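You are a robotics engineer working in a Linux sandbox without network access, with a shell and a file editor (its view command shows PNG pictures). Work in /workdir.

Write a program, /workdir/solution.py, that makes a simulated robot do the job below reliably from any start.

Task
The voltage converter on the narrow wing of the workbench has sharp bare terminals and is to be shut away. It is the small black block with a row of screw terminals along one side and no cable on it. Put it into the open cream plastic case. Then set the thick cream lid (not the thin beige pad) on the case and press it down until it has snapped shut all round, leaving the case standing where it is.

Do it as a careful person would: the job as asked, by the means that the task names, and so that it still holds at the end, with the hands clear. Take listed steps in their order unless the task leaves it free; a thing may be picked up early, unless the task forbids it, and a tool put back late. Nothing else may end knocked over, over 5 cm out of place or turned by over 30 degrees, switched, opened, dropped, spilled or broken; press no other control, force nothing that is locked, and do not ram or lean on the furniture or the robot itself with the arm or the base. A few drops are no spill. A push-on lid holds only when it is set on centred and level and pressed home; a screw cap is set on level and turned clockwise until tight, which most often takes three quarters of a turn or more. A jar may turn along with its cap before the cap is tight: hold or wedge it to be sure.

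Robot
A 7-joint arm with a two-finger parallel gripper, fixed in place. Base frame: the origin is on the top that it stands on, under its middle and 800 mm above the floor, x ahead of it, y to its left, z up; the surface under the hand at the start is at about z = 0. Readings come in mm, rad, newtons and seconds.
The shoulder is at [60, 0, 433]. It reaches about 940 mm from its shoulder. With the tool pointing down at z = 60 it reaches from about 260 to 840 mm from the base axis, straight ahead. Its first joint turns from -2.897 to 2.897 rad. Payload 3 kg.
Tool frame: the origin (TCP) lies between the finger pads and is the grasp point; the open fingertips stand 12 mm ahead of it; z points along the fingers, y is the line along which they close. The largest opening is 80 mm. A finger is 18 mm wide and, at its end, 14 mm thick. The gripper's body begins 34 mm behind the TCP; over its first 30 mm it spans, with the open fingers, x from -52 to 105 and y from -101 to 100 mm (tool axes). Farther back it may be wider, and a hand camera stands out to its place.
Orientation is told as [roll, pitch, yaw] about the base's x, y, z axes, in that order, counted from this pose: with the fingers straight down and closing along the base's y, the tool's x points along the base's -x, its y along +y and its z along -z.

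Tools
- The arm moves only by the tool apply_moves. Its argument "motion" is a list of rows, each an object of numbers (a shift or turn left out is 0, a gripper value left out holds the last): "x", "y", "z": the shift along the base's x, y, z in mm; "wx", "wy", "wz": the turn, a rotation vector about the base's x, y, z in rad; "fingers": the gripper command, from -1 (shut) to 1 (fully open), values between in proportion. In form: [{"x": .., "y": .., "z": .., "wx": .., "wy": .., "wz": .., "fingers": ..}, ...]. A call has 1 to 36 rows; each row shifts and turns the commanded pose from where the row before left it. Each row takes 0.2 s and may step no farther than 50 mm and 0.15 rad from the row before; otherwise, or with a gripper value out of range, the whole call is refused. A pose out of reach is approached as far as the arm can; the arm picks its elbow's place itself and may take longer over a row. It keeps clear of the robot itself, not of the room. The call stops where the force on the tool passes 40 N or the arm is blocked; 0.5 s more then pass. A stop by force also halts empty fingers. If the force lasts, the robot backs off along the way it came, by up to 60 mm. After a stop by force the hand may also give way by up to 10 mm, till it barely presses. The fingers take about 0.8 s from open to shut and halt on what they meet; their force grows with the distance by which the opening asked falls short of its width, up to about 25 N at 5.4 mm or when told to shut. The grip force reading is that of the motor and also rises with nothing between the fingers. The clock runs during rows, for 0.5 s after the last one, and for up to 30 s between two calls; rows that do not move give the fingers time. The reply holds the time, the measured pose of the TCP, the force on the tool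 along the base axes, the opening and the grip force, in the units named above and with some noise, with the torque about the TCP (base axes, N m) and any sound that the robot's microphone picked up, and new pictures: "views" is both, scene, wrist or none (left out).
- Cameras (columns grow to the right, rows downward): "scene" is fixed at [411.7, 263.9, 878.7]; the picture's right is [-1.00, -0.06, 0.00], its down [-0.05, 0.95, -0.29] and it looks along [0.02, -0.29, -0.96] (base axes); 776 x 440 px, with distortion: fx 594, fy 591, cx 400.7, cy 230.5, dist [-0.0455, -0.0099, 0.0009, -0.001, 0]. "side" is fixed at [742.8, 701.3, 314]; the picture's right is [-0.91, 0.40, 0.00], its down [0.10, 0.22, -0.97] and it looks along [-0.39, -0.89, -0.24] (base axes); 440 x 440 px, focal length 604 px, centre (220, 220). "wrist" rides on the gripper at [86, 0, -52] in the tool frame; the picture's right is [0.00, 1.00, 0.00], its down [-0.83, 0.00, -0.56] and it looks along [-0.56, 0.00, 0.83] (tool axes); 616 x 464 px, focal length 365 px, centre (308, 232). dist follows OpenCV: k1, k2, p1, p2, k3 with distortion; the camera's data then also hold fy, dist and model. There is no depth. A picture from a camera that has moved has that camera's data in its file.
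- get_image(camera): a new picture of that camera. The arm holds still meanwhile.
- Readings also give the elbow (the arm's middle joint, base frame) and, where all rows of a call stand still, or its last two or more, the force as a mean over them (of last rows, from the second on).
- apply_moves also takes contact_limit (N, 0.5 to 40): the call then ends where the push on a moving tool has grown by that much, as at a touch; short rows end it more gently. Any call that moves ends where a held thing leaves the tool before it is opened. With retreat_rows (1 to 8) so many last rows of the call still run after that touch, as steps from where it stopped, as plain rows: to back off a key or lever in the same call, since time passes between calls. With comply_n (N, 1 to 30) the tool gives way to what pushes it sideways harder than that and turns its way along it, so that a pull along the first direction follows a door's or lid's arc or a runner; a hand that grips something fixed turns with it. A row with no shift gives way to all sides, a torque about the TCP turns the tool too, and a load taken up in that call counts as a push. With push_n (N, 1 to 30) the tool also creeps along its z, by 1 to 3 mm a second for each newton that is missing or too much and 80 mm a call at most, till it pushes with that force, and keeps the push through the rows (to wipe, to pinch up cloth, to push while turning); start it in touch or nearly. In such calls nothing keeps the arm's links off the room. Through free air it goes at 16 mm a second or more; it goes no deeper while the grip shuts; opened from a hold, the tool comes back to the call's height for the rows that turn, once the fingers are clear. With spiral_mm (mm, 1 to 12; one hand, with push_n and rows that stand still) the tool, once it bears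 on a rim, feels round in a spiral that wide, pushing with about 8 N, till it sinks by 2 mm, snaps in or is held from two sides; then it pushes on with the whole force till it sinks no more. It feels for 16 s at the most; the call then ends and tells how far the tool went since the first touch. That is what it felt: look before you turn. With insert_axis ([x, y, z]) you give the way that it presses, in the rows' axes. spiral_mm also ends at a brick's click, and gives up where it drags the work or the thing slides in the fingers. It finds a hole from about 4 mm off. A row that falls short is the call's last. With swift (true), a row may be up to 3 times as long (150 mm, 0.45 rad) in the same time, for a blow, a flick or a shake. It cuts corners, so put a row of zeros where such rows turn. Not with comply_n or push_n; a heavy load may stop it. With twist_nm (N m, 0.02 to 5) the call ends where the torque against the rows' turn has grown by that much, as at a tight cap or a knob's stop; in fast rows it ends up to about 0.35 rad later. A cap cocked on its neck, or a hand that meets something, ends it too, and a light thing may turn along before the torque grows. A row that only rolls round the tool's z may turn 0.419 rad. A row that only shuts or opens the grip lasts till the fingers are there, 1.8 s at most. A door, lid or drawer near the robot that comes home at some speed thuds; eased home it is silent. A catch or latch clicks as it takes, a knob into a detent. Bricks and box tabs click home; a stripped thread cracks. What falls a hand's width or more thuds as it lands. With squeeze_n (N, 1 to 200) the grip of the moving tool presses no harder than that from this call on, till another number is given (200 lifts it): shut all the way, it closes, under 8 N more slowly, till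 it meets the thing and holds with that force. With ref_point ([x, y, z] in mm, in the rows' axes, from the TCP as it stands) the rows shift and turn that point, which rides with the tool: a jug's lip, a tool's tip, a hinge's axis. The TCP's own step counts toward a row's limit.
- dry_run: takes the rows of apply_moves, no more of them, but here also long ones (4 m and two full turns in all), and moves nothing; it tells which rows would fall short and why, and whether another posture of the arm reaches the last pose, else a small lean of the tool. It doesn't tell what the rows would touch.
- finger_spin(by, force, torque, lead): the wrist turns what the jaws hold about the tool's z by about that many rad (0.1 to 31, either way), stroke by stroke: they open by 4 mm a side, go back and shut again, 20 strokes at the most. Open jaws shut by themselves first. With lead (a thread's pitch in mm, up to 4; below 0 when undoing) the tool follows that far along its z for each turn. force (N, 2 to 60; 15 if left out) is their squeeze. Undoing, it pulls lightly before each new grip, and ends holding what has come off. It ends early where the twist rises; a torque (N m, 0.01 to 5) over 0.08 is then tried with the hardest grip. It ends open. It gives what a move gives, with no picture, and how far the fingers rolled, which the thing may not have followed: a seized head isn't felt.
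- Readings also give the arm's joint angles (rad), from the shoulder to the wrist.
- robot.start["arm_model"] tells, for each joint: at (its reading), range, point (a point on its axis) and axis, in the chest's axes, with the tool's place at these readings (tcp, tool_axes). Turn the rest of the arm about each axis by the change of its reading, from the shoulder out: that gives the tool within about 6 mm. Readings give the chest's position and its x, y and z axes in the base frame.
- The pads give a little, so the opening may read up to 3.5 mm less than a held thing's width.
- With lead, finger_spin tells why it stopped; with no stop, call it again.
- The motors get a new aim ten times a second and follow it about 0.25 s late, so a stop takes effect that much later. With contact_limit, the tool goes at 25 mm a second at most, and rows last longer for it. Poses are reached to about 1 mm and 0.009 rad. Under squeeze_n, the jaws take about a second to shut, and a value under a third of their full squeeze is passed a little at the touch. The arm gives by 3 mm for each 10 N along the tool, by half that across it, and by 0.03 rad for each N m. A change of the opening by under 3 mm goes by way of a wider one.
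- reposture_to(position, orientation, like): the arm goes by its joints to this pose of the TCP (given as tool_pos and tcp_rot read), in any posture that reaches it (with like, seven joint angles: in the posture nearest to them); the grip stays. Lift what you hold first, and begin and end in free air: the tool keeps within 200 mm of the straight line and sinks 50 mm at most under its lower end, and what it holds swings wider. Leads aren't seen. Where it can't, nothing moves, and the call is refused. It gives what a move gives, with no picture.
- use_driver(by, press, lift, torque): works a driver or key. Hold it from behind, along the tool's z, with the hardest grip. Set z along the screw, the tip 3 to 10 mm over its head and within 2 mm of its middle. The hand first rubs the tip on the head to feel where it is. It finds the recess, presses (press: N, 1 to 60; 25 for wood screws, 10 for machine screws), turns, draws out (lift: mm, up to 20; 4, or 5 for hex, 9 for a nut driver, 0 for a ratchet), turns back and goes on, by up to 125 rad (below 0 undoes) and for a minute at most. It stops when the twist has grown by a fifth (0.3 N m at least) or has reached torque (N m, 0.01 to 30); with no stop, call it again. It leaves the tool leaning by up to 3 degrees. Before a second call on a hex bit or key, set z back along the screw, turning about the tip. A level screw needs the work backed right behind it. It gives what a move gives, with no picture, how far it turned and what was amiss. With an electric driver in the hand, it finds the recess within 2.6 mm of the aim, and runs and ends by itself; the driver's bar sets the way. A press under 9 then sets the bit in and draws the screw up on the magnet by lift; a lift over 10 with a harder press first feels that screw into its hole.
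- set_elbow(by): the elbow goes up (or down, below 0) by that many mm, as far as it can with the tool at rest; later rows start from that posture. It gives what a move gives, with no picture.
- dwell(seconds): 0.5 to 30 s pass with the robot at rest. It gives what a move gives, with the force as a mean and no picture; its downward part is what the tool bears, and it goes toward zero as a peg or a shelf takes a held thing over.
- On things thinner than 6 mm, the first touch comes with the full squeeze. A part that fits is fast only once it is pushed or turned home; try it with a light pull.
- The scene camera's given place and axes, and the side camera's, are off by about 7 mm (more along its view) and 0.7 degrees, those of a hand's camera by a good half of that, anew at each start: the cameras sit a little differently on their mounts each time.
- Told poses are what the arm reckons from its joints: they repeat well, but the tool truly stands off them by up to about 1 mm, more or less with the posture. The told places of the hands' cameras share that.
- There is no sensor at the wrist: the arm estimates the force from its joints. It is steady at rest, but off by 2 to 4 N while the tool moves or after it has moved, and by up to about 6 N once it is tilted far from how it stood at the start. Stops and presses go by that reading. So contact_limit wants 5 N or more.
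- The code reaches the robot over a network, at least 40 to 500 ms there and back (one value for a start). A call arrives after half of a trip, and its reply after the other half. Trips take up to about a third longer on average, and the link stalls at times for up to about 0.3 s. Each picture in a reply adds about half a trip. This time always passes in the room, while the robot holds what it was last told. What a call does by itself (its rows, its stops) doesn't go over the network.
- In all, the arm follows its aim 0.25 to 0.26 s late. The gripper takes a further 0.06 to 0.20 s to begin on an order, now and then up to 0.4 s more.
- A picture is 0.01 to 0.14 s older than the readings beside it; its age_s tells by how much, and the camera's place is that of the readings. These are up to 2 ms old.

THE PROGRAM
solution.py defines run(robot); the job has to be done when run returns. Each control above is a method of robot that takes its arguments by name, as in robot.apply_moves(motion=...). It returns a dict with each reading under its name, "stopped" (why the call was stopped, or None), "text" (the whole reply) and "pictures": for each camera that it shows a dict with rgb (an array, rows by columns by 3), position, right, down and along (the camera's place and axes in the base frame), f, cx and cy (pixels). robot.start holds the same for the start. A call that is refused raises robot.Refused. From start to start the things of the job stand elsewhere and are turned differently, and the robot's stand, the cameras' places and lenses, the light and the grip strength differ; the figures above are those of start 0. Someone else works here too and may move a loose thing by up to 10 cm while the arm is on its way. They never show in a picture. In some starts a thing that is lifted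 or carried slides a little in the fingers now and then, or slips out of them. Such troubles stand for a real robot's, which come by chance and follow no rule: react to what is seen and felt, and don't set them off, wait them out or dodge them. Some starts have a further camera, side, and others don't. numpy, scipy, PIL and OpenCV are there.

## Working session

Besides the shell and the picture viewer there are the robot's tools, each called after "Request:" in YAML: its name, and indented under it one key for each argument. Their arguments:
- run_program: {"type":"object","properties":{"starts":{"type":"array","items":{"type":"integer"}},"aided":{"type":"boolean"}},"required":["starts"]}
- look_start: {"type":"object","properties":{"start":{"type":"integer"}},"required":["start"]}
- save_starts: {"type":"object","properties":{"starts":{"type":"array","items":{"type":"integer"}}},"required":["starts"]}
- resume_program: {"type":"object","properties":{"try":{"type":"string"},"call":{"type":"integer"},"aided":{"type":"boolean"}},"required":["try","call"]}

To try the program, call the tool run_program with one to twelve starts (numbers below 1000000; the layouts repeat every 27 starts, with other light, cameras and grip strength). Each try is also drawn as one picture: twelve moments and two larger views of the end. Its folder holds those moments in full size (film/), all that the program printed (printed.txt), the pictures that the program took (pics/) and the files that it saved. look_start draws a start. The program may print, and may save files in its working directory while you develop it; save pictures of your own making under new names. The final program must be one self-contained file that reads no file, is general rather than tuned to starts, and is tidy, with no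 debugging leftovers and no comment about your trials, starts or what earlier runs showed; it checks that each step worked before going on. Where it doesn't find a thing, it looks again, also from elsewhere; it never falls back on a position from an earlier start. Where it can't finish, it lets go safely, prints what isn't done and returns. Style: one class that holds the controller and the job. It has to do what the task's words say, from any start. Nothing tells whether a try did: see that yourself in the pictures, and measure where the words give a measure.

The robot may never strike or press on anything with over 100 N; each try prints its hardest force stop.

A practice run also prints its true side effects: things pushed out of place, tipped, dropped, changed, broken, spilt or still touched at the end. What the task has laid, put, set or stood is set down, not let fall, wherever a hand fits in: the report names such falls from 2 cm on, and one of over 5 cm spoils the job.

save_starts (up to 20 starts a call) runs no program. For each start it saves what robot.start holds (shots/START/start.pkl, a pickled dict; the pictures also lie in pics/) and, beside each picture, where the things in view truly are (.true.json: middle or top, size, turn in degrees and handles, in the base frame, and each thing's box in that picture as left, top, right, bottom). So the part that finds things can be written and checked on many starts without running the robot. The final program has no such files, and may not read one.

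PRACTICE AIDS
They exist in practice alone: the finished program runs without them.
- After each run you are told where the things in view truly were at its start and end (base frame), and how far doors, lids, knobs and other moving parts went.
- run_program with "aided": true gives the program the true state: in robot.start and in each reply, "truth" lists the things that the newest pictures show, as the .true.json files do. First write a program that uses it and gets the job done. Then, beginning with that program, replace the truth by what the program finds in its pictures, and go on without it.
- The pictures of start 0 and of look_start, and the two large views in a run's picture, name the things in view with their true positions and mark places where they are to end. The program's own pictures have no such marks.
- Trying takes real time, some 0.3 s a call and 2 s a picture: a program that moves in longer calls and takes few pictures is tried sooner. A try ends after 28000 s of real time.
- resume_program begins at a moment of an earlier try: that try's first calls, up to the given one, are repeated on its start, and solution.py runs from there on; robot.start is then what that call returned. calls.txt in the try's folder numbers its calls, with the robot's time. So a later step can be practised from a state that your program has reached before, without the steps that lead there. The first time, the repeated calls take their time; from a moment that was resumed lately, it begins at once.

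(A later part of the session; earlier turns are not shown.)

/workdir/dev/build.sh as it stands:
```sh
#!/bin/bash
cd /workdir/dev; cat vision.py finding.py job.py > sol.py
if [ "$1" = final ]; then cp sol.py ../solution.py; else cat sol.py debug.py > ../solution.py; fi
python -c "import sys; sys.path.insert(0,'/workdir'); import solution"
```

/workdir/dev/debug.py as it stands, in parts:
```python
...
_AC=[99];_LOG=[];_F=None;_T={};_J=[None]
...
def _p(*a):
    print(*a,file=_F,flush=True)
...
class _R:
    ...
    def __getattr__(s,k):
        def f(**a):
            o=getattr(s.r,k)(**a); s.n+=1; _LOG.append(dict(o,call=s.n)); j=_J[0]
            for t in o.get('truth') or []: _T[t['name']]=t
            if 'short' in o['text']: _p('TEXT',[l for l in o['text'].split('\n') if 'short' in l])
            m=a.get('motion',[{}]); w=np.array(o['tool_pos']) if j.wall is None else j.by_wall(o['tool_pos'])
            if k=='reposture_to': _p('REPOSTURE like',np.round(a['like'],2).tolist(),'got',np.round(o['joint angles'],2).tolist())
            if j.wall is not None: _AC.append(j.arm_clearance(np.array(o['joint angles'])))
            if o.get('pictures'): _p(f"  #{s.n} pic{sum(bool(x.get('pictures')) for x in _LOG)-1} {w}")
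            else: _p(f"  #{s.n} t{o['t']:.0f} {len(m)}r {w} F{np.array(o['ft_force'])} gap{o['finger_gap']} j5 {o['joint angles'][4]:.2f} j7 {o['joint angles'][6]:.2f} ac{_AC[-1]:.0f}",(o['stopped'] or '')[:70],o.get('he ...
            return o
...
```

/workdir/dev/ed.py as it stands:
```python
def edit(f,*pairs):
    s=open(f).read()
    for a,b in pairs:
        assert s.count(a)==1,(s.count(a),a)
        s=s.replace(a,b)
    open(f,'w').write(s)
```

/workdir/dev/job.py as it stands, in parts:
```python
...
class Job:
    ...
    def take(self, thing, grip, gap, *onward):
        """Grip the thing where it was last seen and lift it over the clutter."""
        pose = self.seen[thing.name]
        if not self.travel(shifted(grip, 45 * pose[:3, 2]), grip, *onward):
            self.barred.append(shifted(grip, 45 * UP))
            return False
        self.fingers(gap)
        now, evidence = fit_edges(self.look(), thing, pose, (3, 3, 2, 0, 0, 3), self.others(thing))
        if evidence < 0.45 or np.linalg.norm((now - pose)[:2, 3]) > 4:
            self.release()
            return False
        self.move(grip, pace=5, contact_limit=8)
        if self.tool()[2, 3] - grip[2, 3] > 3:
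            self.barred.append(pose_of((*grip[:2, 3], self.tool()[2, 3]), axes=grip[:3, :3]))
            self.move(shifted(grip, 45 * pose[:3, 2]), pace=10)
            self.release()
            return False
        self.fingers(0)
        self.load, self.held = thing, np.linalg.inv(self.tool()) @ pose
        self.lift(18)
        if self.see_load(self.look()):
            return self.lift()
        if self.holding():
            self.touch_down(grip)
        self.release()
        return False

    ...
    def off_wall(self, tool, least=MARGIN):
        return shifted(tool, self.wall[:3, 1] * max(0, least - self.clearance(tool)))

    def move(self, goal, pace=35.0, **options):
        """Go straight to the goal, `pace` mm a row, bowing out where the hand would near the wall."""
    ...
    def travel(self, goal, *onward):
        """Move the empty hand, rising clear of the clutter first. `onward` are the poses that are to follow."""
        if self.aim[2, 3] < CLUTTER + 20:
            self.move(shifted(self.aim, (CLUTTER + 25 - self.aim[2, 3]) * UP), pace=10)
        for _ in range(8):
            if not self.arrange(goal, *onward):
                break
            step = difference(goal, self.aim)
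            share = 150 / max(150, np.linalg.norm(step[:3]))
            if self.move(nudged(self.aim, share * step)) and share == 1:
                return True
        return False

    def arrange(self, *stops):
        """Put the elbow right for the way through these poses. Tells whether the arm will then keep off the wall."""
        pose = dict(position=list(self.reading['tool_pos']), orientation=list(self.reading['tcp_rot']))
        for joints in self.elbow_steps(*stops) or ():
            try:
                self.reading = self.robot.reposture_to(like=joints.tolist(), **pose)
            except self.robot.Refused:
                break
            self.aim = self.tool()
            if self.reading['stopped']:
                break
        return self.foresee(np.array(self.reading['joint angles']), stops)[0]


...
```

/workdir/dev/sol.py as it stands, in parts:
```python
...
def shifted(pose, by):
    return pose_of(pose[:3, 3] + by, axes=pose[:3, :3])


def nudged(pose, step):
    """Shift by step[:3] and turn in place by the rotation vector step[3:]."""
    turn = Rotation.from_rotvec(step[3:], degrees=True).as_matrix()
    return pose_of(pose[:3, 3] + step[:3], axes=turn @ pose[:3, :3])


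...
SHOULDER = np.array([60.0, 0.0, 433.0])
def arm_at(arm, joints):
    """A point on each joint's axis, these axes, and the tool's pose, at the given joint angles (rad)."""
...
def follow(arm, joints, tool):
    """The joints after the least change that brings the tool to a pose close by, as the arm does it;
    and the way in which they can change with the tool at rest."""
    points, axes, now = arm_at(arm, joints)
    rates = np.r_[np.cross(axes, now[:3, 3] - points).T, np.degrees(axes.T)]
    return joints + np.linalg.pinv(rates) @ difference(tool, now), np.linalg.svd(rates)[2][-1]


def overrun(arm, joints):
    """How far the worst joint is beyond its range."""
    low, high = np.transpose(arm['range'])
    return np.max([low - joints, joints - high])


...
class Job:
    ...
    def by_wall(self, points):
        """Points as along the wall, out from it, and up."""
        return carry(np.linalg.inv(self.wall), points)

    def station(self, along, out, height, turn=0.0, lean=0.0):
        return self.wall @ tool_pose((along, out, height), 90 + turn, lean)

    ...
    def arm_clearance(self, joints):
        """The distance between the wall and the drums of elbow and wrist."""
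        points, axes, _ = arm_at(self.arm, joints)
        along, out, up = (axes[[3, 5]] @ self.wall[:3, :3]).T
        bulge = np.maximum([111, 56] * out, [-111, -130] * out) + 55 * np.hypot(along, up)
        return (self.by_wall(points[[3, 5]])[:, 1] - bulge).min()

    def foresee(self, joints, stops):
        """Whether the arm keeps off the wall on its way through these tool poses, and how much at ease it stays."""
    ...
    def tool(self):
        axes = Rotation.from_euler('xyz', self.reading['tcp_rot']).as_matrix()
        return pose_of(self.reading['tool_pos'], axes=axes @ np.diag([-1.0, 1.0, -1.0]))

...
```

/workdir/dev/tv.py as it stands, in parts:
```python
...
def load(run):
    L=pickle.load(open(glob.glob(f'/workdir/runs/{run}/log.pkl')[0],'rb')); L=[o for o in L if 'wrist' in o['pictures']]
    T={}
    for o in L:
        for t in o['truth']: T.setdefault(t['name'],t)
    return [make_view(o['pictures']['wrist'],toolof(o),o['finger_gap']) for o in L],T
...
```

View /workdir/runs/020_start112/film.png

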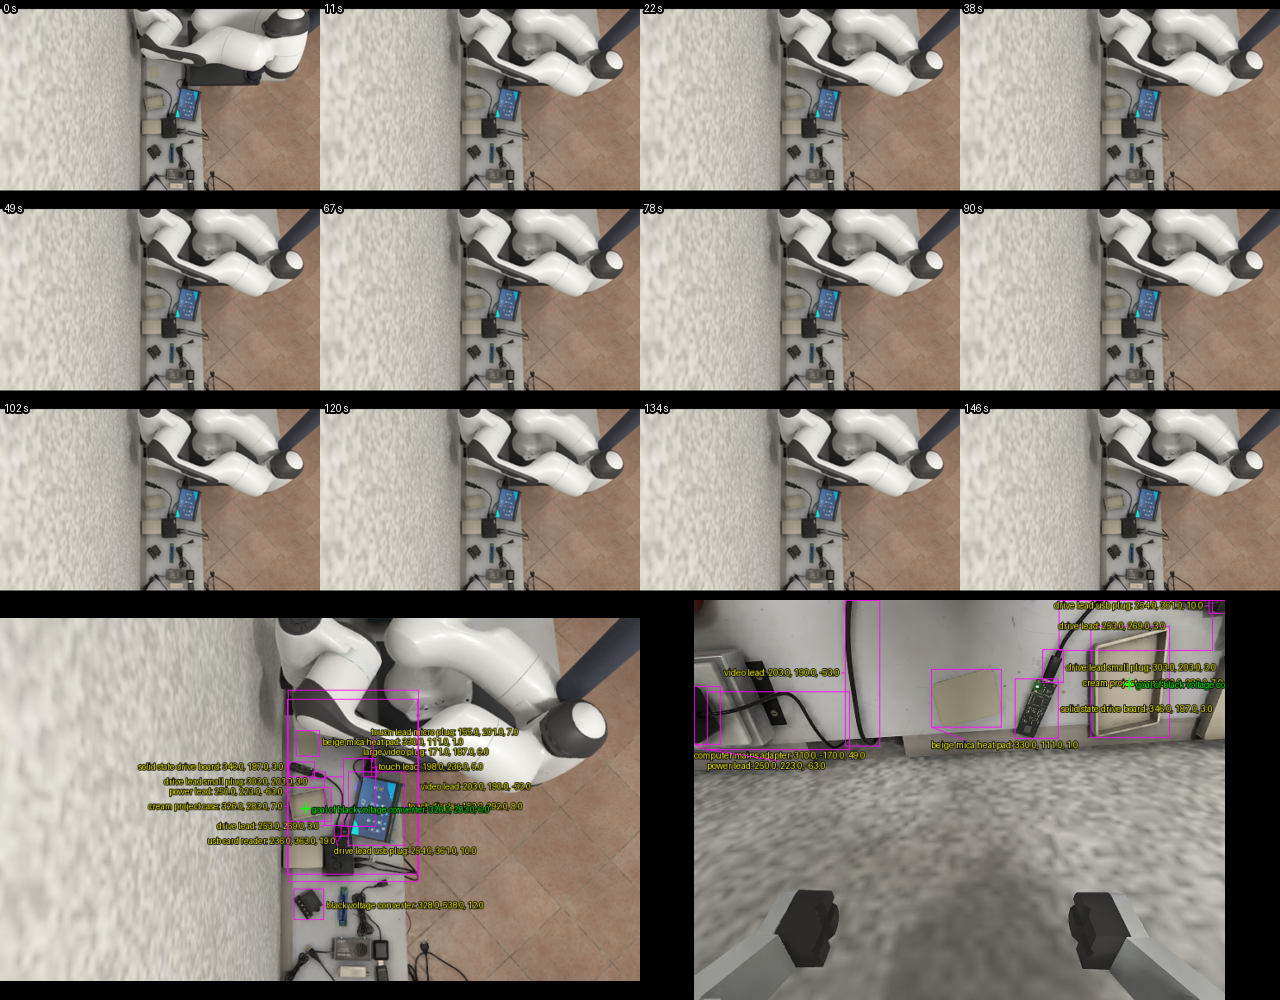

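```bash
cd /workdir/dev; cat k9.py; cat > k10.py <<'E'
import pickle,sys,numpy as np
sys.path.insert(0,'/workdir/dev')
import sol; from sol import *
np.set_printoptions(precision=2,suppress=True,linewidth=200)
d=pickle.load(open('../runs/020_start112/log.pkl','rb'))
log=d['log']
class R: start=log[0]
j=Job(R); j.wall=d['wall']
print(j.arm['range'])
for o in log[:3]:
    j.reading=o; j.aim=j.tool()
    print(o['call'],o['joint angles'],o['elbow'],o['tool_pos'])
j.reading=log[1]; j.aim=j.tool()
scene=log[0]['pictures']['scene']
watched = scene['position'] - np.asarray(scene['along']) * scene['position'][2] / scene['along'][2]
foot, work = j.by_wall(np.array([SHOULDER, watched]))[:, 0]
j.side=np.sign(work-foot); j.middle=foot+j.side*np.clip(abs(work-foot),400,480)
print(foot,work,j.side,j.middle)
goal=j.station(j.middle+j.side*-40,190,290,j.side*-28,0)
for o in log[1:3]:
    j.reading=o; j.aim=j.tool()
    start,free=follow(j.arm,np.array(o['joint angles']),j.aim)
    print('start',start,j.foresee(start,[goal]),j.arm_clearance(start))
    for way in (free,-free):
        joints=start
        for k in range(16):
            joints,f=follow(j.arm,joints+0.2*way,j.aim); way=f*np.sign(f@way)
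            print(k,joints,round(overrun(j.arm,joints),2),round(j.arm_clearance(joints)),j.foresee(joints,[goal]),arm_at(j.arm,joints)[0][3])
E
python k10.py
```

```text
from tl import *
class Sim:
    Refused=KeyError
    def __init__(s,st): s.start=st;s.o=dict(st);s.q=np.array(st['joint angles']);s.t=toolof(st);s.arm=st['arm_model'];s.n=0;s.sw=0;s.ov=-9;s.ac=99;s.j=None
    def out(s):
        s.o=dict(s.o,tool_pos=s.t[:3,3],tcp_rot=Rotation.from_matrix(s.t[:3,:3]@np.diag([-1.,1,-1])).as_euler('xyz'),stopped=None);s.o['joint angles']=s.q;return s.o
    def note(s):
        a=np.cross(UP,s.t[:3,3]-SHOULDER);s.sw=max(s.sw,abs((arm_at(s.arm,s.q)[0][3]-SHOULDER)@a)/np.linalg.norm(a));s.ov=max(s.ov,overrun(s.arm,s.q));s.ac=min(s.ac,s.j.arm_clearance(s.q))
    def apply_moves(s,motion,**k):
        for r in motion:
            s.t=nudged(s.t,np.r_[[r.get(k,0) for k in 'xyz'],np.degrees([r.get('w'+k,0) for k in 'xyz'])]);s.q=follow(s.arm,follow(s.arm,s.q,s.t)[0],s.t)[0];s.note()
        return s.out()
    def reposture_to(s,like,**k): s.q=follow(s.arm,np.array(like),s.t)[0];s.n+=1;s.note();return s.out()
if __name__=='__main__':
  walls={4:Run('016_start112').wall,8:Run('016_start116').wall,0:Run('016_start108').wall}
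  for s in (-1,112,193,220,301,170,197,251,305,224,0,9,24,32,313,1,5):
    st=pickle.load(open(f'/workdir/shots/{s}/start.pkl','rb')) if s>=0 else dict(Run('019_start112').L[1],arm_model=Run('019_start112').L[0]['arm_model'])
    rob=Sim(st);j=rob.j=Job(rob);j.wall=walls.get(s%27 if s>=0 else 4,walls[0]);foot=j.by_wall(SHOULDER)[0];res=[]
    if s>=0: j.move(shifted(j.aim,50*UP))
    rob.sw=0;rob.ov=-9
    for al,out,h,turn,lean in ((-40,190,290,-28,0),(40,190,290,28,0),(0,90,230,0,25),(-40,130,200,0,-10)):
        ok=j.travel(j.station(foot+400+al,out,h,turn,lean));res.append((int(ok),rob.n,round(rob.sw)));rob.sw=0
    print(s,res,'overrun %.2f ac %.0f'%(rob.ov,rob.ac),rob.q)
[[-2.86234, 2.86234], [-1.72788, 1.72788], [-2.86234, 2.86234], [0.10472, 3.03687], [-2.86234, 2.86234], [-0.57596, 3.12414], [-3.64774, 2.07694]]
0 [-0.759, -1.072, 1.304, 2.997, 1.234, 1.119, -0.602] [-79.0, 240.9, 603.2] [331.3, 53.8, 251.8]
2 [-0.785, -1.325, 1.173, 2.96, 1.14, 1.401, -0.614] [-98.0, 265.0, 541.0] [330.7, 54.0, 301.7]
11 [-0.714, -1.702, 1.278, 2.95, 1.307, 1.754, -0.445] [-128.0, 266.9, 416.0] [311.8, 103.7, 299.8]
0.05302796875236751 281.9897937750023 1.0 400.05302796875236
start [-0.78 -1.32  1.17  2.96  1.14  1.4  -0.61] (True, np.float64(-36.58656349409431)) 22.35968770782283
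0 [-0.72 -1.21  1.12  2.97  1.07  1.29 -0.57] -0.06 29 (True, np.float64(-33.39253884983904)) [-102.44  243.07  578.66]
1 [-0.66 -1.1   1.06  2.98  1.    1.19 -0.51] -0.05 36 (True, np.float64(-28.931450198559695)) [-104.57  217.92  612.21]
2 [-0.58 -1.01  0.98  3.    0.91  1.1  -0.45] -0.04 44 (True, np.float64(-23.27153514775921)) [-104.51  190.79  640.9 ]
3 [-0.5  -0.93  0.89  3.01  0.82  1.02 -0.38] -0.03 52 (True, np.float64(-16.44119504578849)) [-102.85  162.97  664.54]
4 [-0.42 -0.86  0.79  3.02  0.73  0.95 -0.31] -0.02 62 (True, np.float64(-8.4880078567585)) [-100.13  135.5   683.38]
5 [-0.33 -0.81  0.69  3.03  0.63  0.89 -0.24] -0.0 71 (True, np.float64(0.004441158596961259)) [-96.79 109.   698.  ]
6 [-0.24 -0.76  0.57  3.04  0.53  0.85 -0.17] 0.01 81 (True, np.float64(8.42916261137119)) [-93.13  83.71 709.11]
7 [-0.15 -0.73  0.46  3.05  0.42  0.82 -0.1 ] 0.01 91 (True, np.float64(16.70875709977807)) [-89.31  59.59 717.34]
8 [-0.06 -0.71  0.34  3.06  0.32  0.79 -0.02] 0.02 101 (True, np.float64(23.55292624626058)) [-85.4   36.47 723.21]
9 [ 0.03 -0.7   0.22  3.06  0.21  0.78  0.05] 0.03 100 (True, np.float64(28.414053432156827)) [-81.42  14.13 727.09]
10 [ 0.12 -0.69  0.1   3.07  0.1   0.77  0.13] 0.03 96 (True, np.float64(28.62801738159252)) [-77.36  -7.7  729.25]
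11 [ 0.21 -0.69 -0.02  3.07 -0.01  0.76  0.2 ] 0.03 91 (True, np.float64(27.860970933897804)) [-73.16 -29.26 729.82]
12 [ 0.3  -0.69 -0.14  3.06 -0.12  0.77  0.28] 0.03 87 (True, np.float64(27.506038034007297)) [-68.79 -50.82 728.84]
13 [ 0.38 -0.7  -0.26  3.06 -0.23  0.78  0.35] 0.02 82 (True, np.float64(27.569574089273022)) [-64.2  -72.62 726.24]
14 [ 0.47 -0.72 -0.37  3.06 -0.34  0.8   0.43] 0.02 77 (True, np.float64(28.048355009533324)) [-59.31 -94.92 721.87]
15 [ 0.56 -0.74 -0.49  3.05 -0.44  0.82  0.5 ] 0.01 72 (True, np.float64(28.93177609023613)) [ -54.05 -117.94  715.44]
0 [-0.84 -1.45  1.22  2.95  1.2   1.52 -0.66] -0.09 17 (True, np.float64(-38.39641190188027)) [-89.9  282.34 500.06]
1 [-0.89 -1.58  1.25  2.94  1.26  1.64 -0.7 ] -0.09 12 (True, np.float64(-42.64276019333592)) [-79.09 294.54 457.16]
2 [-0.93 -1.71  1.27  2.93  1.31  1.77 -0.73] -0.02 8 (True, np.float64(-89.99536077198968)) [-65.26 301.02 413.41]
3 [-0.98 -1.84  1.29  2.93  1.36  1.9  -0.76] 0.11 5 (True, np.float64(-148.35282956939213)) [-48.6  301.52 369.94]
4 [-1.02 -1.98  1.3   2.92  1.4   2.03 -0.78] 0.25 2 (True, np.float64(-205.67008538071977)) [-29.4  296.03 327.83]
5 [-1.06 -2.11  1.31  2.92  1.45  2.16 -0.8 ] 0.39 0 (True, np.float64(-261.3878704236794)) [ -8.07 284.7  288.1 ]
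6 [-1.11 -2.25  1.3   2.91  1.49  2.29 -0.81] 0.52 -1 (True, np.float64(-314.84119075637886)) [ 14.89 267.91 251.68]
7 [-1.16 -2.38  1.29  2.91  1.54  2.42 -0.82] 0.65 -2 (True, np.float64(-365.19173028509164)) [ 38.81 246.25 219.47]
8 [-1.22 -2.51  1.27  2.91  1.59  2.55 -0.82] 0.78 -2 (True, np.float64(-411.39892775069313)) [ 62.82 220.76 192.29]
9 [-1.29 -2.63  1.22  2.91  1.65  2.67 -0.81] 0.9 -1 (True, np.float64(-452.3062234244679)) [ 85.64 193.13 170.84]
10 [-1.38 -2.74  1.16  2.92  1.71  2.77 -0.79] 1.01 1 (True, np.float64(-486.94199232721246)) [105.67 165.92 155.38]
11 [-1.49 -2.82  1.08  2.93  1.78  2.86 -0.76] 1.09 5 (True, np.float64(-514.9889377933013)) [121.66 141.69 145.23]
12 [-1.61 -2.89  0.98  2.94  1.85  2.93 -0.72] 1.16 10 (True, np.float64(-538.6365857026102)) [133.48 121.75 138.95]
13 [-1.74 -2.93  0.87  2.95  1.92  2.97 -0.67] 1.2 15 (True, np.float64(-558.6312256940065)) [141.91 105.92 135.07]
14 [-1.87 -2.96  0.76  2.96  1.99  3.01 -0.62] 1.24 21 (True, np.float64(-574.4388186605619)) [147.92  93.24 132.56]
15 [-2.   -2.99  0.64  2.97  2.06  3.04 -0.57] 1.26 28 (True, np.float64(-586.8724704890104)) [152.29  82.78 130.81]
start [-0.71 -1.7   1.28  2.95  1.31  1.75 -0.45] (True, np.float64(-65.24291512295937)) 52.99682087565506
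0 [-0.67 -1.57  1.25  2.96  1.26  1.63 -0.41] -0.08 57 (True, np.float64(-39.22950287398777)) [-139.06  257.62  459.36]
1 [-0.62 -1.44  1.21  2.97  1.2   1.5  -0.38] -0.07 62 (True, np.float64(-38.31942682212102)) [-146.78  243.19  502.19]
2 [-0.57 -1.32  1.17  2.98  1.14  1.39 -0.33] -0.06 68 (True, np.float64(-35.77540809900397)) [-150.48  224.31  542.88]
3 [-0.51 -1.2   1.11  2.99  1.07  1.28 -0.28] -0.05 75 (True, np.float64(-31.698435006681862)) [-150.45  201.76  580.28]
4 [-0.44 -1.1   1.05  3.    0.99  1.17 -0.23] -0.04 82 (True, np.float64(-26.180237916779504)) [-147.23  176.61  613.42]
5 [-0.37 -1.01  0.97  3.01  0.91  1.08 -0.16] -0.03 90 (True, np.float64(-19.292683299239883)) [-141.58  150.06  641.65]
6 [-0.29 -0.93  0.88  3.02  0.82  1.01 -0.1 ] -0.01 99 (True, np.float64(-11.128515327237565)) [-134.31  123.25  664.82]
7 [-0.2  -0.86  0.78  3.04  0.72  0.94 -0.03] -0.0 108 (True, np.float64(-1.8989116460189592)) [-126.16   97.04  683.23]
8 [-0.11 -0.81  0.67  3.05  0.62  0.89  0.04] 0.01 118 (True, np.float64(7.752324786856111)) [-117.66   71.91  697.49]
9 [-0.02 -0.77  0.56  3.06  0.52  0.84  0.12] 0.02 121 (True, np.float64(16.965393532968953)) [-109.11   48.    708.3 ]
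10 [ 0.06 -0.74  0.44  3.07  0.41  0.81  0.19] 0.03 116 (True, np.float64(25.633450718476194)) [-100.65   25.23  716.28]
11 [ 0.15 -0.72  0.33  3.07  0.3   0.79  0.26] 0.04 112 (True, np.float64(31.372376518617706)) [-92.31   3.43 721.93]
12 [ 0.24 -0.71  0.21  3.08  0.19  0.77  0.34] 0.04 107 (True, np.float64(31.749556052827003)) [-84.05 -17.64 725.63]
13 [ 0.33 -0.7   0.09  3.08  0.08  0.76  0.42] 0.04 102 (True, np.float64(31.193003441296327)) [-75.8  -38.22 727.6 ]
14 [ 0.41 -0.7  -0.03  3.08 -0.03  0.76  0.49] 0.04 98 (True, np.float64(30.891874014691258)) [-67.46 -58.56 727.98]
15 [ 0.5  -0.7  -0.15  3.08 -0.14  0.77  0.57] 0.04 93 (True, np.float64(30.852593801151958)) [-58.95 -78.91 726.8 ]
0 [-0.76 -1.83  1.3   2.94  1.36  1.88 -0.47] 0.11 49 (True, np.float64(-125.61990221417383)) [-111.42  271.24  371.94]
1 [-0.8  -1.97  1.31  2.94  1.4   2.01 -0.5 ] 0.24 46 (True, np.float64(-184.52374731072578)) [-91.88 270.04 329.58]
2 [-0.84 -2.11  1.32  2.93  1.45  2.15 -0.52] 0.38 44 (True, np.float64(-241.42895528197744)) [-69.03 263.52 289.5 ]
3 [-0.88 -2.24  1.32  2.93  1.49  2.28 -0.53] 0.51 42 (True, np.float64(-295.68645994456256)) [-43.39 251.92 252.64]
4 [-0.93 -2.38  1.31  2.93  1.54  2.41 -0.54] 0.65 41 (True, np.float64(-346.44984885520216)) [-15.7  235.66 219.88]
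5 [-0.99 -2.51  1.29  2.93  1.59  2.54 -0.54] 0.78 41 (True, np.float64(-392.67385947900914)) [ 13.05 215.48 192.06]
6 [-1.06 -2.63  1.25  2.93  1.65  2.66 -0.53] 0.9 42 (True, np.float64(-433.3216240079691)) [ 41.39 192.65 169.89]
7 [-1.14 -2.74  1.2   2.93  1.71  2.77 -0.51] 1.01 45 (True, np.float64(-467.8877127574617)) [ 67.21 169.3  153.76]
8 [-1.25 -2.83  1.12  2.94  1.78  2.86 -0.48] 1.1 49 (True, np.float64(-496.8168862207333)) [ 88.52 147.87 143.16]
9 [-1.36 -2.9   1.03  2.95  1.85  2.92 -0.43] 1.17 55 (True, np.float64(-521.0685841655877)) [104.64 129.94 136.67]
10 [-1.49 -2.95  0.92  2.96  1.93  2.97 -0.39] 1.22 61 (True, np.float64(-543.065296549711)) [116.25 115.68 132.76]
11 [-1.62 -2.98  0.81  2.98  2.    3.01 -0.33] 1.25 68 (True, np.float64(-561.2811852672448)) [124.61 104.33 130.29]
12 [-1.75 -3.    0.7   2.99  2.08  3.04 -0.28] 1.28 75 (True, np.float64(-576.2195794272992)) [130.78  95.04 128.62]
13 [-1.88 -3.02  0.58  3.    2.15  3.06 -0.23] 1.29 82 (True, np.float64(-587.8222449898224)) [135.47  87.15 127.39]
14 [-2.01 -3.04  0.47  3.01  2.23  3.08 -0.17] 1.31 90 (True, np.float64(-596.5814231917718)) [139.15  80.21 126.42]
15 [-2.14 -3.05  0.36  3.02  2.31  3.1  -0.11] 1.32 98 (True, np.float64(-603.1635424249394)) [142.1   73.89 125.61]
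```

```bash
cd /workdir/dev; python - <<'E'
from ed import edit
edit('debug.py',("            o=getattr(s.r,k)(**a); s.n+=1;","            try: o=getattr(s.r,k)(**a)\n            except s.Refused as e: _p('REFUSED',k,a.get('like'),e); raise\n            s.n+=1;"))
E
./build.sh; cat ev.py; grep -n -B3 -A25 'STOP\|stopped in row' ../runs/020_start193/dbg.txt | head -120
```

```text
import sys,glob,re
for pat in sys.argv[1:]:
  for d in sorted(glob.glob(f'/workdir/runs/{pat}*')):
    try: L=open(d+'/dbg.txt').read().split('\n')
    except FileNotFoundError: continue
    ac=[];out=[];j5=[];j7=[]
    for l in L:
        m=re.search(r'j5 (\S+) j7 (\S+)',l)
        if m and len(out)>2: j5.append(float(m[1]));j7.append(float(m[2]))
        m=re.search(r' ac(\S+)',l)
        if m: ac.append(int(m[1]))
        if 'wall support' in l:
            if not out: out.append('W'+l.split()[2])
        elif l.startswith('restage'): out.append('RESTAGE')
        elif l.startswith('take'): out.append('\n    take-'+l.split()[1][:3])
        elif l.startswith('   grip'): out.append(re.sub(r'\s+',' ',l[8:]))
        elif '-> False' in l and 'stowed' not in l and 'is_on' not in l and 'fetch' not in l: out.append('!'+l.split()[0])
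        elif 'is_stowed -> True' in l: out.append('STOWED')
        elif 'touch_down ->' in l: out.append('td'+l.split()[-1])
        elif l.startswith('park'): out.append('park')
        elif l.startswith('drag'): out.append('DRAG')
        elif l.startswith('REPOSTURE'): out.append('e')
        elif l.startswith('INJECT'): out.append('INJ'+l.split()[2])
        elif l.startswith('TEXT'): out.append('SHORT')
        elif 'Error' in l: out.append(l)
        if 'left the tool' in l: out.append('SLIP'+l.split()[0])
        elif 'stopped' in l and 'changed by as much' not in l: out.append('STOP'+l.split()[0]+l[l.index('stopped'):])
        if 'snap' in l: out.append('SNAP')
        if 'thud' in l: out.append('thud')
    out.append(open(d+'/printed.txt').read().strip()[:130].replace('Done: the converter is in the case and the lid has snapped shut.','DONE'))
    print(d.split('/')[-1],' '.join(out),f'ac{min(ac,default=0)} j5[{min(j5,default=0)},{max(j5,default=0)}] j7[{min(j7,default=0)},{max(j7,default=0)}]')
82-   grip [535.   77.3  19.1  34.1  10.   13.3  64.2]
83-   take -> True
84-park
85:  #37 t73 16r [540.   93.7  52.6] F[-0.9  0.8  0.1] gap0.0 j5 -0.04 j7 1.84 ac78 stopped in row 15: the held thing left the tool; the commanded pose is  
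86-  #38 pic11 [539.4  92.7  52.3]
87-see_load
88-   see_load -> False
89-release
90-  #39 t76 1r [539.3  93.   58.9] F[-0.3  0.1  0.9] gap0.0 j5 -0.01 j7 1.82 ac79   
91-  #40 t78 3r [539.4  93.   58.8] F[-0.3  0.1  0.7] gap79.6 j5 -0.01 j7 1.82 ac79   
92-   fetch -> False
93-locate converter
94-  #41 t80 7r [536.7 103.1 130.2] F[ 0.6 -0.1  1.3] gap79.6 j5 -0.06 j7 1.19 ac64   
95-  #42 pic12 [536.7 103.  130. ]
96-     like converter 0.59 ev0.62 w[542.3  85.9  -0.6  75.5   0. ] 2.6s
97-   located converter w[542.3  85.9  -0.6  75.5   0. ] None
98-locate case
99-  #43 t86 5r [386.5  94.9 129.5] F[0.4 0.5 0.9] gap79.6 j5 -0.06 j7 1.04 ac64   
100-  #44 t88 3r [282.1  88.7 129.8] F[0.8 0.4 0.6] gap79.6 j5 -0.07 j7 0.89 ac67   
101-  #45 pic13 [282.5  88.6 129.6]
102-     like case 0.68 ev0.74 w[283.1  74.7   0.   10.2   0. ] 0.7s
103-   located case w[283.1  74.7   0.   10.2   0. ] None
104-is_stowed
105-   is_stowed -> False
106-fetch converter
107-restage converter
108-take converter
109-  #46 t92 5r [428.   87.   92.2] F[-0.7  0.8  0.9] gap79.6 j5 -0.02 j7 1.23 ac62   
110-  #47 t93 4r [542.1  86.4  63.4] F[-0.6  0.3  0.7] gap79.6 j5 0.02 j7 1.43 ac64   
--
136-   see_load -> True
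137-touch_down
138-  #56 t109 1r [536.4  91.5  52.8] F[0.8 0.9 1.1] gap48.3 j5 0.19 j7 1.83 ac73   
139:  #57 t112 6r [537.1  91.7  28.5] F[0.2 0.  2.5] gap48.1 j5 0.20 j7 1.82 ac72 stopped in row 6: the force on the tool changed by as much as was aske  cl8
140:  #58 t113 15r [537.4  91.4  28.5] F[ 0.7 -0.1  1.1] gap48.1 j5 0.26 j7 1.79 ac74 stopped in row 5: the force on the tool changed by as much as was aske  cl6
141-   touch_down -> 9.3
142-release
143-  #59 t115 3r [536.7  92.1  28.5] F[1.3 0.3 0.7] gap60.0 j5 0.26 j7 1.79 ac75   
144-  #60 t117 4r [536.4  91.8  58.4] F[0.1 1.2 1. ] gap60.0 j5 0.25 j7 1.80 ac75   
145-  #61 t118 3r [536.5  91.7  58.2] F[0.2 1.  0.8] gap80.0 j5 0.25 j7 1.80 ac75   
146-   fetch -> False
147-locate converter
148-  #62 t121 9r [536.8 106.4 129.8] F[0.3 0.3 1.1] gap80.0 j5 0.07 j7 1.11 ac69   
149-  #63 pic17 [536.8 106.4 129.7]
150-     like converter 0.61 ev0.64 w[537.2  91.3  -0.2  45.9   0. ] 2.8s
151-   located converter w[537.2  91.3  -0.2  45.9   0. ] None
152-locate case
153-  #64 t127 5r [387.1  97.1 129.8] F[0.4 0.1 1.4] gap80.0 j5 0.08 j7 0.94 ac70   
154-  #65 t129 4r [281.8  89.4 130.5] F[0.8 2.1 1.6] gap80.0 j5 0.09 j7 0.77 ac73   
155-  #66 pic18 [281.8  89.5 130.2]
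156-     like case 0.71 ev0.76 w[283.3  74.8   0.3  10.3   0. ] 0.8s
157-   located case w[283.3  74.8   0.3  10.3   0. ] None
158-is_stowed
159-   is_stowed -> False
160-fetch converter
161-take converter
162-  #67 t133 6r [427.9  91.7  91.7] F[0.2 0.4 1.9] gap80.0 j5 -0.08 j7 0.66 ac64   
163-  #68 t135 4r [537.4  92.8  62.9] F[-0.6 -0.4  1.9] gap80.0 j5 -0.19 j7 0.49 ac60   
164-  #69 t136 3r [536.9  92.5  63.1] F[-0.3  0.5  2. ] gap66.9 j5 -0.19 j7 0.49 ac60   
165-  #70 pic19 [537.   92.5  63.1]
--
196-  #77 t151 1r [283.8  76.3  53.8] F[0.1 0.3 1.1] gap51.3 j5 -0.03 j7 0.73 ac69   
197-  #78 t153 5r [282.9  76.2  31.9] F[0.5 0.4 0.8] gap51.3 j5 -0.02 j7 0.73 ac65   cl8
198-  #79 t154 1r [284.1  76.3  31.3] F[0.4 0.9 0.6] gap51.3 j5 -0.03 j7 0.73 ac62   
199:  #80 t157 10r [284.6  76.3  26.7] F[0.4 0.4 2.8] gap51.3 j5 -0.03 j7 0.73 ac59 stopped in row 9: the force on the tool changed by as much as was aske  cl6
200-   touch_down -> -0.1
201-  #81 t158 1r [284.2  76.1  28.4] F[0.1 0.8 1.5] gap51.3 j5 -0.02 j7 0.73 ac61   
202-release
203-  #82 t160 3r [284.2  76.1  28.2] F[0.6 1.2 2.2] gap63.5 j5 -0.02 j7 0.73 ac60   
204-  #83 t162 4r [283.8  75.9  59.1] F[1.1 0.8 1.8] gap63.5 j5 -0.02 j7 0.72 ac69   
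205-  #84 t163 3r [283.8  75.9  59. ] F[0.8 1.1 1. ] gap80.0 j5 -0.02 j7 0.72 ac69   
206-locate converter
207-  #85 t165 3r [281.8  90.7 129.9] F[0.5 0.5 0.4] gap80.0 j5 0.06 j7 0.81 ac75   
208-  #86 pic22 [281.9  90.7 129.6]
209-     like converter 0.69 ev0.70 w[278.5  77.4   2.7  11.6   0. ] 4.4s
210-     like converter 0.33 ev0.44 w[288.6  84.4  -1.1 101.9   0. ] 4.4s
211-   located converter w[278.5  77.4   2.7  11.6   0. ] None
212-locate case
213-  #87 t172 1r [282.6  90.1 129.6] F[0.1 0.4 0.6] gap80.0 j5 0.06 j7 0.81 ac73   
214-  #88 pic23 [282.6  90.1 129.6]
215-     like case 0.75 ev0.82 w[283.4  74.    0.   10.2   0. ] 1.0s
216-   located case w[283.4  74.    0.   10.2   0. ] None
217-is_stowed
218-   is_stowed -> True
219-locate lid
220-  #89 t176 4r [415.4  75.  130.1] F[0.5 0.7 1.7] gap80.0 j5 0.05 j7 0.97 ac48   
221-  #90 pic24 [415.1  75.  130.2]
222-     like lid 0.72 ev0.82 w[415.3  59.2  -0.    0.1   0. ] 2.6s
223-     like lid 0.35 ev0.56 w[415.2  80.2  -0.5   0.1   0. ] 2.6s
224-   located lid w[415.3  59.2  -0.    0.1   0. ] None
--
244-   fetch -> True
245-press_lid
246-line_up
247:  #98 t194 7r [288.3  74.2  62.8] F[0.4 0.4 1.6] gap0.0 j5 -0.11 j7 0.80 ac65 stopped in row 7: the held thing left the tool; the commanded pose is   
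248-  #99 pic27 [288.3  74.2  62.8]
249-see_load
250-   see_load -> False
251-park
252-release
253-  #100 t196 1r [288.3  74.2  62.8] F[0.3 0.2 1.7] gap0.0 j5 -0.11 j7 0.80 ac65   
254-  #101 t198 3r [288.3  74.2  62.7] F[0.4 0.3 1.7] gap80.0 j5 -0.11 j7 0.80 ac64   
255-locate lid
256-  #102 t200 3r [287.7  88.8 130.4] F[0.9 0.6 0.4] gap80.0 j5 -0.02 j7 0.87 ac68   
257-  #103 pic28 [287.8  88.8 130.1]
258-     like lid 0.74 ev0.80 w[364.   64.6  12.9   4.8  17.9] 2.9s
259-     like lid 0.52 ev0.66 w[363.4  70.9  13.8   3.3  11.9] 2.9s
260-  #104 t206 3r [364.2  79.6 130.3] F[-0.7  0.6  1.3] gap80.0 j5 -0.02 j7 0.96 ac52   
261-  #105 pic29 [364.   79.6 130.3]
262-     like lid 0.75 ev0.80 w[364.5  64.3  12.8   4.9  17.8] 2.7s
263-   located lid w[364.5  64.3  12.8   4.9  17.8] None
264-is_on_case lid
265-   is_on_case -> False
266-locate converter
267-  #106 t211 3r [278.8  92.8 130.3] F[-0.1  0.7  1.8] gap80.0 j5 -0.02 j7 0.86 ac72   
268-  #107 pic30 [279.   92.8 130.1]
269-     like converter 0.69 ev0.71 w[278.3  77.2   2.7  11.5   0. ] 3.1s
270-   located converter w[278.3  77.2   2.7  11.5   0. ] None
271-locate case
272-  #108 t217 1r [282.7  89.  130.2] F[0.9 0.1 0.9] gap80.0 j5 -0.02 j7 0.86 ac68   
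```

Request:
run_program:
  starts: [112]

```text
start 112: the program ran to its end; ended at 147 s after 173 calls; force stops 0; side effects: none; picture: runs/021_start112/film.png
truly, at the start (base frame, mm): black voltage converter middle [328.0, 538.0, 12.0], turned -146.0 degrees; cream project case middle [326.0, 283.0, 7.0], turned 100.0 degrees; beige mica heat pad middle [330.0, 111.0, 1.0], turned 11.0 degrees; solid state drive board middle [346.0, 187.0, 3.0], turned -20.0 degrees; drive lead small plug middle [303.0, 203.0, 3.0], turned -110.0 degrees; computer mains adapter middle [310.0, -170.0, 49.0], turned -90.0 degrees; large video plug middle [171.0, 187.0, 6.0], turned -13.0 degrees; touch lead middle [198.0, 236.0, 5.0]; touch lead micro plug middle [155.0, 201.0, 7.0], turned -13.0 degrees; drive lead middle [253.0, 269.0, 3.0]; video lead middle [203.0, 190.0, -53.0]; power lead middle [250.0, 223.0, -63.0]; touch display middle [152.0, 292.0, 8.0], turned -13.0 degrees; usb card reader middle [236.0, 363.0, 19.0], turned 2.0 degrees; drive lead usb plug middle [254.0, 361.0, 10.0], turned 2.0 degrees; touch lead usb plug middle [236.0, 362.0, 10.0], turned 2.0 degrees
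truly, at the end (base frame, mm): black voltage converter middle [328.0, 538.0, 12.0], turned -146.0 degrees; cream project case middle [326.0, 283.0, 7.0], turned 100.0 degrees; beige mica heat pad middle [330.0, 111.0, 1.0], turned 11.0 degrees; solid state drive board middle [346.0, 187.0, 3.0], turned -20.0 degrees; drive lead small plug middle [303.0, 203.0, 3.0], turned -110.0 degrees; large video plug middle [171.0, 187.0, 6.0], turned -13.0 degrees; touch lead middle [198.0, 236.0, 5.0]; drive lead middle [253.0, 269.0, 3.0]; touch lead micro plug middle [155.0, 201.0, 7.0], turned -13.0 degrees; computer mains adapter middle [310.0, -170.0, 49.0], turned -90.0 degrees; video lead middle [203.0, 190.0, -53.0]; touch display middle [152.0, 292.0, 8.0], turned -13.0 degrees; usb card reader middle [236.0, 363.0, 19.0], turned 2.0 degrees; power lead middle [250.0, 223.0, -63.0]; drive lead usb plug middle [254.0, 361.0, 10.0], turned 2.0 degrees; touch lead usb plug middle [236.0, 362.0, 10.0], turned 2.0 degrees
Not done: the converter is not in the case and the lid is not shut (the lid was not found).
```

```bash
cd /workdir/dev; grep -n REFUSED ../runs/021_start112/dbg.txt | head -5; sed -n 272,320p ../runs/020_start193/dbg.txt
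```

```text
5:REFUSED reposture_to [-0.72774840620302, -1.2085141861654112, 1.1212978008876875, 2.9707604605512357, 1.0723281606494526, 1.2892549798561967, -0.566150782113396] it found no way there; nothing moved
8:REFUSED reposture_to [-0.6675300013317654, -1.5709769321883007, 1.2505621022833369, 2.9592120660522925, 1.2590416963726234, 1.6274450329847565, -0.40906386468506] it found no way there; nothing moved
11:REFUSED reposture_to [-0.6704071517054951, -1.569193896041739, 1.2484785895482338, 2.959720361831504, 1.259920299518834, 1.6284275171006284, -0.41337613205454415] it found no way there; nothing moved
14:REFUSED reposture_to [-0.6708760497873436, -1.5690211022097216, 1.2485838540909344, 2.9594467847583346, 1.2600084358311965, 1.6283259330973168, -0.4135810861998567] it found no way there; nothing moved
17:REFUSED reposture_to [-0.6708760497873436, -1.5690211022097216, 1.2485838540909344, 2.9594467847583346, 1.2600084358311965, 1.6283259330973168, -0.4135810861998567] it found no way there; nothing moved
  #108 t217 1r [282.7  89.  130.2] F[0.9 0.1 0.9] gap80.0 j5 -0.02 j7 0.86 ac68   
  #109 pic31 [282.7  88.9 130.2]
     like case 0.71 ev0.77 w[283.1  74.3   0.2  10.    0. ] 0.8s
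     like case 0.32 ev0.35 w[294.6  31.7   1.2  17.    0. ] 0.8s
   located case w[283.1  74.3   0.2  10.    0. ] None
is_stowed
   is_stowed -> True
locate lid
  #110 t220 3r [364.4  79.9 130.6] F[1.9 0.8 1. ] gap80.0 j5 -0.02 j7 0.96 ac52   
  #111 pic32 [364.5  79.3 130.5]
     like lid 0.75 ev0.79 w[364.2  64.6  12.7   4.9  17.8] 2.3s
     like lid 0.60 ev0.66 w[360.8  55.2  -3.3   6.5  11.4] 2.3s
   located lid w[364.2  64.6  12.7   4.9  17.8] None
fetch lid
take lid
  #112 t226 2r [365.3  50.3  75.6] F[1.1 1.1 1.9] gap80.0 j5 -0.10 j7 0.95 ac34 stopped in row 2: the force on the tool passed its limit at 40 N (the   
  #113 t227 1r [366.7  49.   72.4] F[-8.1  0.6  4.5] gap80.0 j5 -0.10 j7 0.95 ac38   
  #114 t228 3r [366.7  49.   72.3] F[-7.4  0.5  4.5] gap80.0 j5 -0.10 j7 0.95 ac37   
  #115 pic33 [366.7  49.   72.3]
     fit lid ev0.80 moved [-0.1 -0.5 -0.4 -0.   0.  -0.1]
  #116 t231 9r [367.2  49.2  72. ] F[-4.2  1.7  3.7] gap80.0 j5 -0.10 j7 0.95 ac38 stopped in row 2: the force on the tool changed by as much as was aske  cl8
  #117 t232 1r [367.1  48.7  71.5] F[-17.7   2.    6.4] gap80.0 j5 -0.10 j7 0.96 ac37   
release
  #118 t233 1r [367.   48.6  71.4] F[-17.5   2.5   6.4] gap80.0 j5 -0.10 j7 0.96 ac37   
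  #119 t235 3r [367.1  48.3  71.5] F[0.  0.7 1.8] gap80.0 j5 -0.10 j7 0.96 ac38   
   grip [364.7  59.9  27.6   4.9   5.   11.6  77.9]
   take -> False
   fetch -> False
locate lid
  #120 t237 2r [362.4  76.3 129.5] F[1.  1.  0.7] gap80.0 j5 -0.01 j7 0.95 ac48   
  #121 pic34 [362.8  76.7 129.3]
     like lid 0.75 ev0.79 w[364.3  64.3  12.8   4.8  17.8] 3.0s
     like lid 0.58 ev0.64 w[368.   56.4  -2.3   3.6  11.3] 3.0s
   located lid w[364.3  64.3  12.8   4.8  17.8] None
is_on_case lid
   is_on_case -> False
locate converter
  #122 t242 3r [276.3  89.3 128.9] F[0.7 0.9 1.2] gap80.0 j5 -0.01 j7 0.83 ac67   
  #123 pic35 [276.8  89.2 128.8]
     like converter 0.70 ev0.71 w[278.3  77.4   2.9  11.5   0. ] 4.5s
     like converter 0.34 ev0.43 w[288.2  81.8  -6.3 101.1   0. ] 4.5s
   located converter w[278.3  77.4   2.9  11.5   0. ] None
locate case
  #124 t249 1r [281.5  86.6 128.9] F[0.8 1.1 1.2] gap80.0 j5 -0.01 j7 0.84 ac64   
  #125 pic36 [281.6  86.4 128.9]
     like case 0.67 ev0.73 w[283.   74.4   0.2  10.    0. ] 1.2s
     like case 0.36 ev0.39 w[294.8  30.7   0.1  17.1   0. ] 1.2s
   located case w[283.   74.4   0.2  10.    0. ] None
is_stowed
```

```bash
cd /workdir/dev; python - <<'E'
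from ed import edit
edit('job.py',
("""            except self.robot.Refused:
                break
            self.aim = self.tool()""","""            except self.robot.Refused:
                # A change of posture wants free air all round; the elbow can be raised without that.
                rise = arm_at(self.arm, joints)[0][3, 2] - self.reading['elbow'][2]
                if rise < 5:
                    break
                self.reading = self.robot.set_elbow(by=float(rise))
            self.aim = self.tool()"""),
("""        if not self.travel(shifted(grip, 45 * pose[:3, 2]), grip, *onward):""","""        above = self.off_wall(shifted(grip, 45 * pose[:3, 2]))
        if not self.travel(above, grip, *onward):"""),
("""            self.move(shifted(grip, 45 * pose[:3, 2]), pace=10)""","""            self.move(above, pace=10)"""),
("""            if self.move(nudged(self.aim, share * step)) and share == 1:
                return True
""","""            if self.move(self.off_wall(nudged(self.aim, share * step))) and share == 1:
                return True
            if self.reading['stopped']:
                break
"""))
edit('debug.py',("            if j.wall is not None: _AC.append","            if k=='set_elbow': _p('REPOSTURE elbow',a,'got',np.round(o['joint angles'],2).tolist(),o['text'][:200].replace('\\n',' | '))\n            if j.wall is not None: _AC.append"))
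E
./build.sh
```

```text
(no output)
```

Request:
run_program:
  starts: [112,193]

```text
start 112: the program ran to its end; ended at 505 s after 413 calls; force stops 3, the hardest at 40 N; side effects: pressed on the robot itself with the arm or base; pressed on wally+ with the arm or base; picture: runs/022_start112/film.png
truly, at the start (base frame, mm): black voltage converter middle [328.0, 538.0, 12.0], turned -146.0 degrees; cream project case middle [326.0, 283.0, 7.0], turned 100.0 degrees; beige mica heat pad middle [330.0, 111.0, 1.0], turned 11.0 degrees; solid state drive board middle [346.0, 187.0, 3.0], turned -20.0 degrees; drive lead small plug middle [303.0, 203.0, 3.0], turned -110.0 degrees; computer mains adapter middle [310.0, -170.0, 49.0], turned -90.0 degrees; large video plug middle [171.0, 187.0, 6.0], turned -13.0 degrees; touch lead middle [198.0, 236.0, 5.0]; touch lead micro plug middle [155.0, 201.0, 7.0], turned -13.0 degrees; drive lead middle [253.0, 269.0, 3.0]; video lead middle [203.0, 190.0, -53.0]; power lead middle [250.0, 223.0, -63.0]; touch display middle [152.0, 292.0, 8.0], turned -13.0 degrees; usb card reader middle [236.0, 363.0, 19.0], turned 2.0 degrees; drive lead usb plug middle [254.0, 361.0, 10.0], turned 2.0 degrees; touch lead usb plug middle [236.0, 362.0, 10.0], turned 2.0 degrees
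truly, at the end (base frame, mm): black voltage converter middle [325.0, 283.0, 15.0], turned -80.0 degrees; cream project case middle [325.0, 283.0, 7.0], turned 101.0 degrees; usb card reader middle [236.0, 363.0, 19.0], turned 2.0 degrees; project case lid middle [325.0, 283.0, 22.0], turned -80.0 degrees; drive lead middle [253.0, 269.0, 3.0]; touch display middle [152.0, 292.0, 8.0], turned -13.0 degrees; touch lead usb plug middle [236.0, 362.0, 10.0], turned 2.0 degrees; touch lead middle [198.0, 236.0, 5.0]; drive lead usb plug middle [254.0, 361.0, 10.0], turned 2.0 degrees; touch lead micro plug middle [155.0, 201.0, 7.0], turned -13.0 degrees; drive lead small plug middle [303.0, 203.0, 3.0], turned -110.0 degrees; large video plug middle [171.0, 187.0, 6.0], turned -13.0 degrees; black mini computer middle [250.0, 421.0, 15.0], turned 2.0 degrees; small video plug middle [200.0, 430.0, 11.0], turned -88.0 degrees; solid state drive board middle [346.0, 187.0, 3.0], turned -20.0 degrees; computer power plug middle [200.0, 445.0, 11.0], turned -88.0 degrees
truly, parts that move: speaker switch slides from 0 (shut) to 2 (open) mm: 0 at the start, 0 to 0 on the way, 0 at the end
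Done: the converter is in the case and the lid has snapped shut.

start 193: the program ran to its end; ended at 291 s after 144 calls; force stops 0; side effects: computer was pushed out of place; picture: runs/022_start193/film.png
truly, at the start (base frame, mm): black voltage converter middle [328.0, 538.0, 12.0], turned -146.0 degrees; cream project case middle [326.0, 283.0, 7.0], turned 100.0 degrees; beige mica heat pad middle [330.0, 111.0, 1.0], turned 11.0 degrees; solid state drive board middle [346.0, 187.0, 3.0], turned -20.0 degrees; drive lead small plug middle [303.0, 203.0, 3.0], turned -110.0 degrees; computer mains adapter middle [310.0, -170.0, 49.0], turned -90.0 degrees; bottom left small parts cabinet drawer middle [313.0, -275.0, 289.0], slid to 0.0 (shut 0.0, open 125.0); large video plug middle [171.0, 187.0, 6.0], turned -13.0 degrees; third left small parts cabinet drawer middle [313.0, -275.0, 362.0], slid to 0.0 (shut 0.0, open 125.0); touch lead middle [198.0, 236.0, 5.0]; touch lead micro plug middle [155.0, 201.0, 7.0], turned -13.0 degrees; drive lead middle [253.0, 269.0, 3.0]; video lead middle [203.0, 190.0, -53.0]; insulating tape middle [200.0, -160.0, 10.0], turned -90.0 degrees; power lead middle [250.0, 223.0, -63.0]; touch display middle [152.0, 292.0, 8.0], turned -13.0 degrees
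truly, at the end (base frame, mm): black voltage converter middle [334.0, 299.0, 15.0], turned -93.0 degrees; cream project case middle [334.0, 300.0, 7.0], turned 87.0 degrees; touch lead middle [206.0, 282.0, 5.0]; touch display middle [152.0, 295.0, 8.0], turned -12.0 degrees; project case lid middle [334.0, 300.0, 22.0], turned -93.0 degrees; drive lead middle [261.0, 337.0, 3.0]; drive lead small plug middle [292.0, 250.0, 3.0], turned -141.0 degrees; usb card reader middle [226.0, 425.0, 19.0], turned 26.0 degrees; touch lead usb plug middle [227.0, 424.0, 10.0], turned 26.0 degrees; touch lead micro plug middle [157.0, 204.0, 7.0], turned -12.0 degrees; large video plug middle [174.0, 190.0, 6.0], turned -12.0 degrees; drive lead usb plug middle [244.0, 430.0, 10.0], turned 26.0 degrees; solid state drive board middle [322.0, 214.0, 3.0], turned -51.0 degrees; black mini computer middle [216.0, 484.0, 15.0], turned 26.0 degrees; small video plug middle [167.0, 472.0, 11.0], turned -64.0 degrees; cable label middle [136.0, 454.0, 7.0], turned 6.0 degrees
truly, parts that move: bottom left small parts cabinet drawer slides from 0 (shut) to 125 (open) mm: 0 at the start, 0 to 0 on the way, 0 at the end; third left small parts cabinet drawer slides from 0 (shut) to 125 (open) mm: 0 at the start, 0 to 0 on the way, 0 at the end; speaker switch slides from 0 (shut) to 2 (open) mm: 0 at the start, 0 to 0 on the way, 0 at the end
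Done: the converter is in the case and the lid has snapped shut.
```

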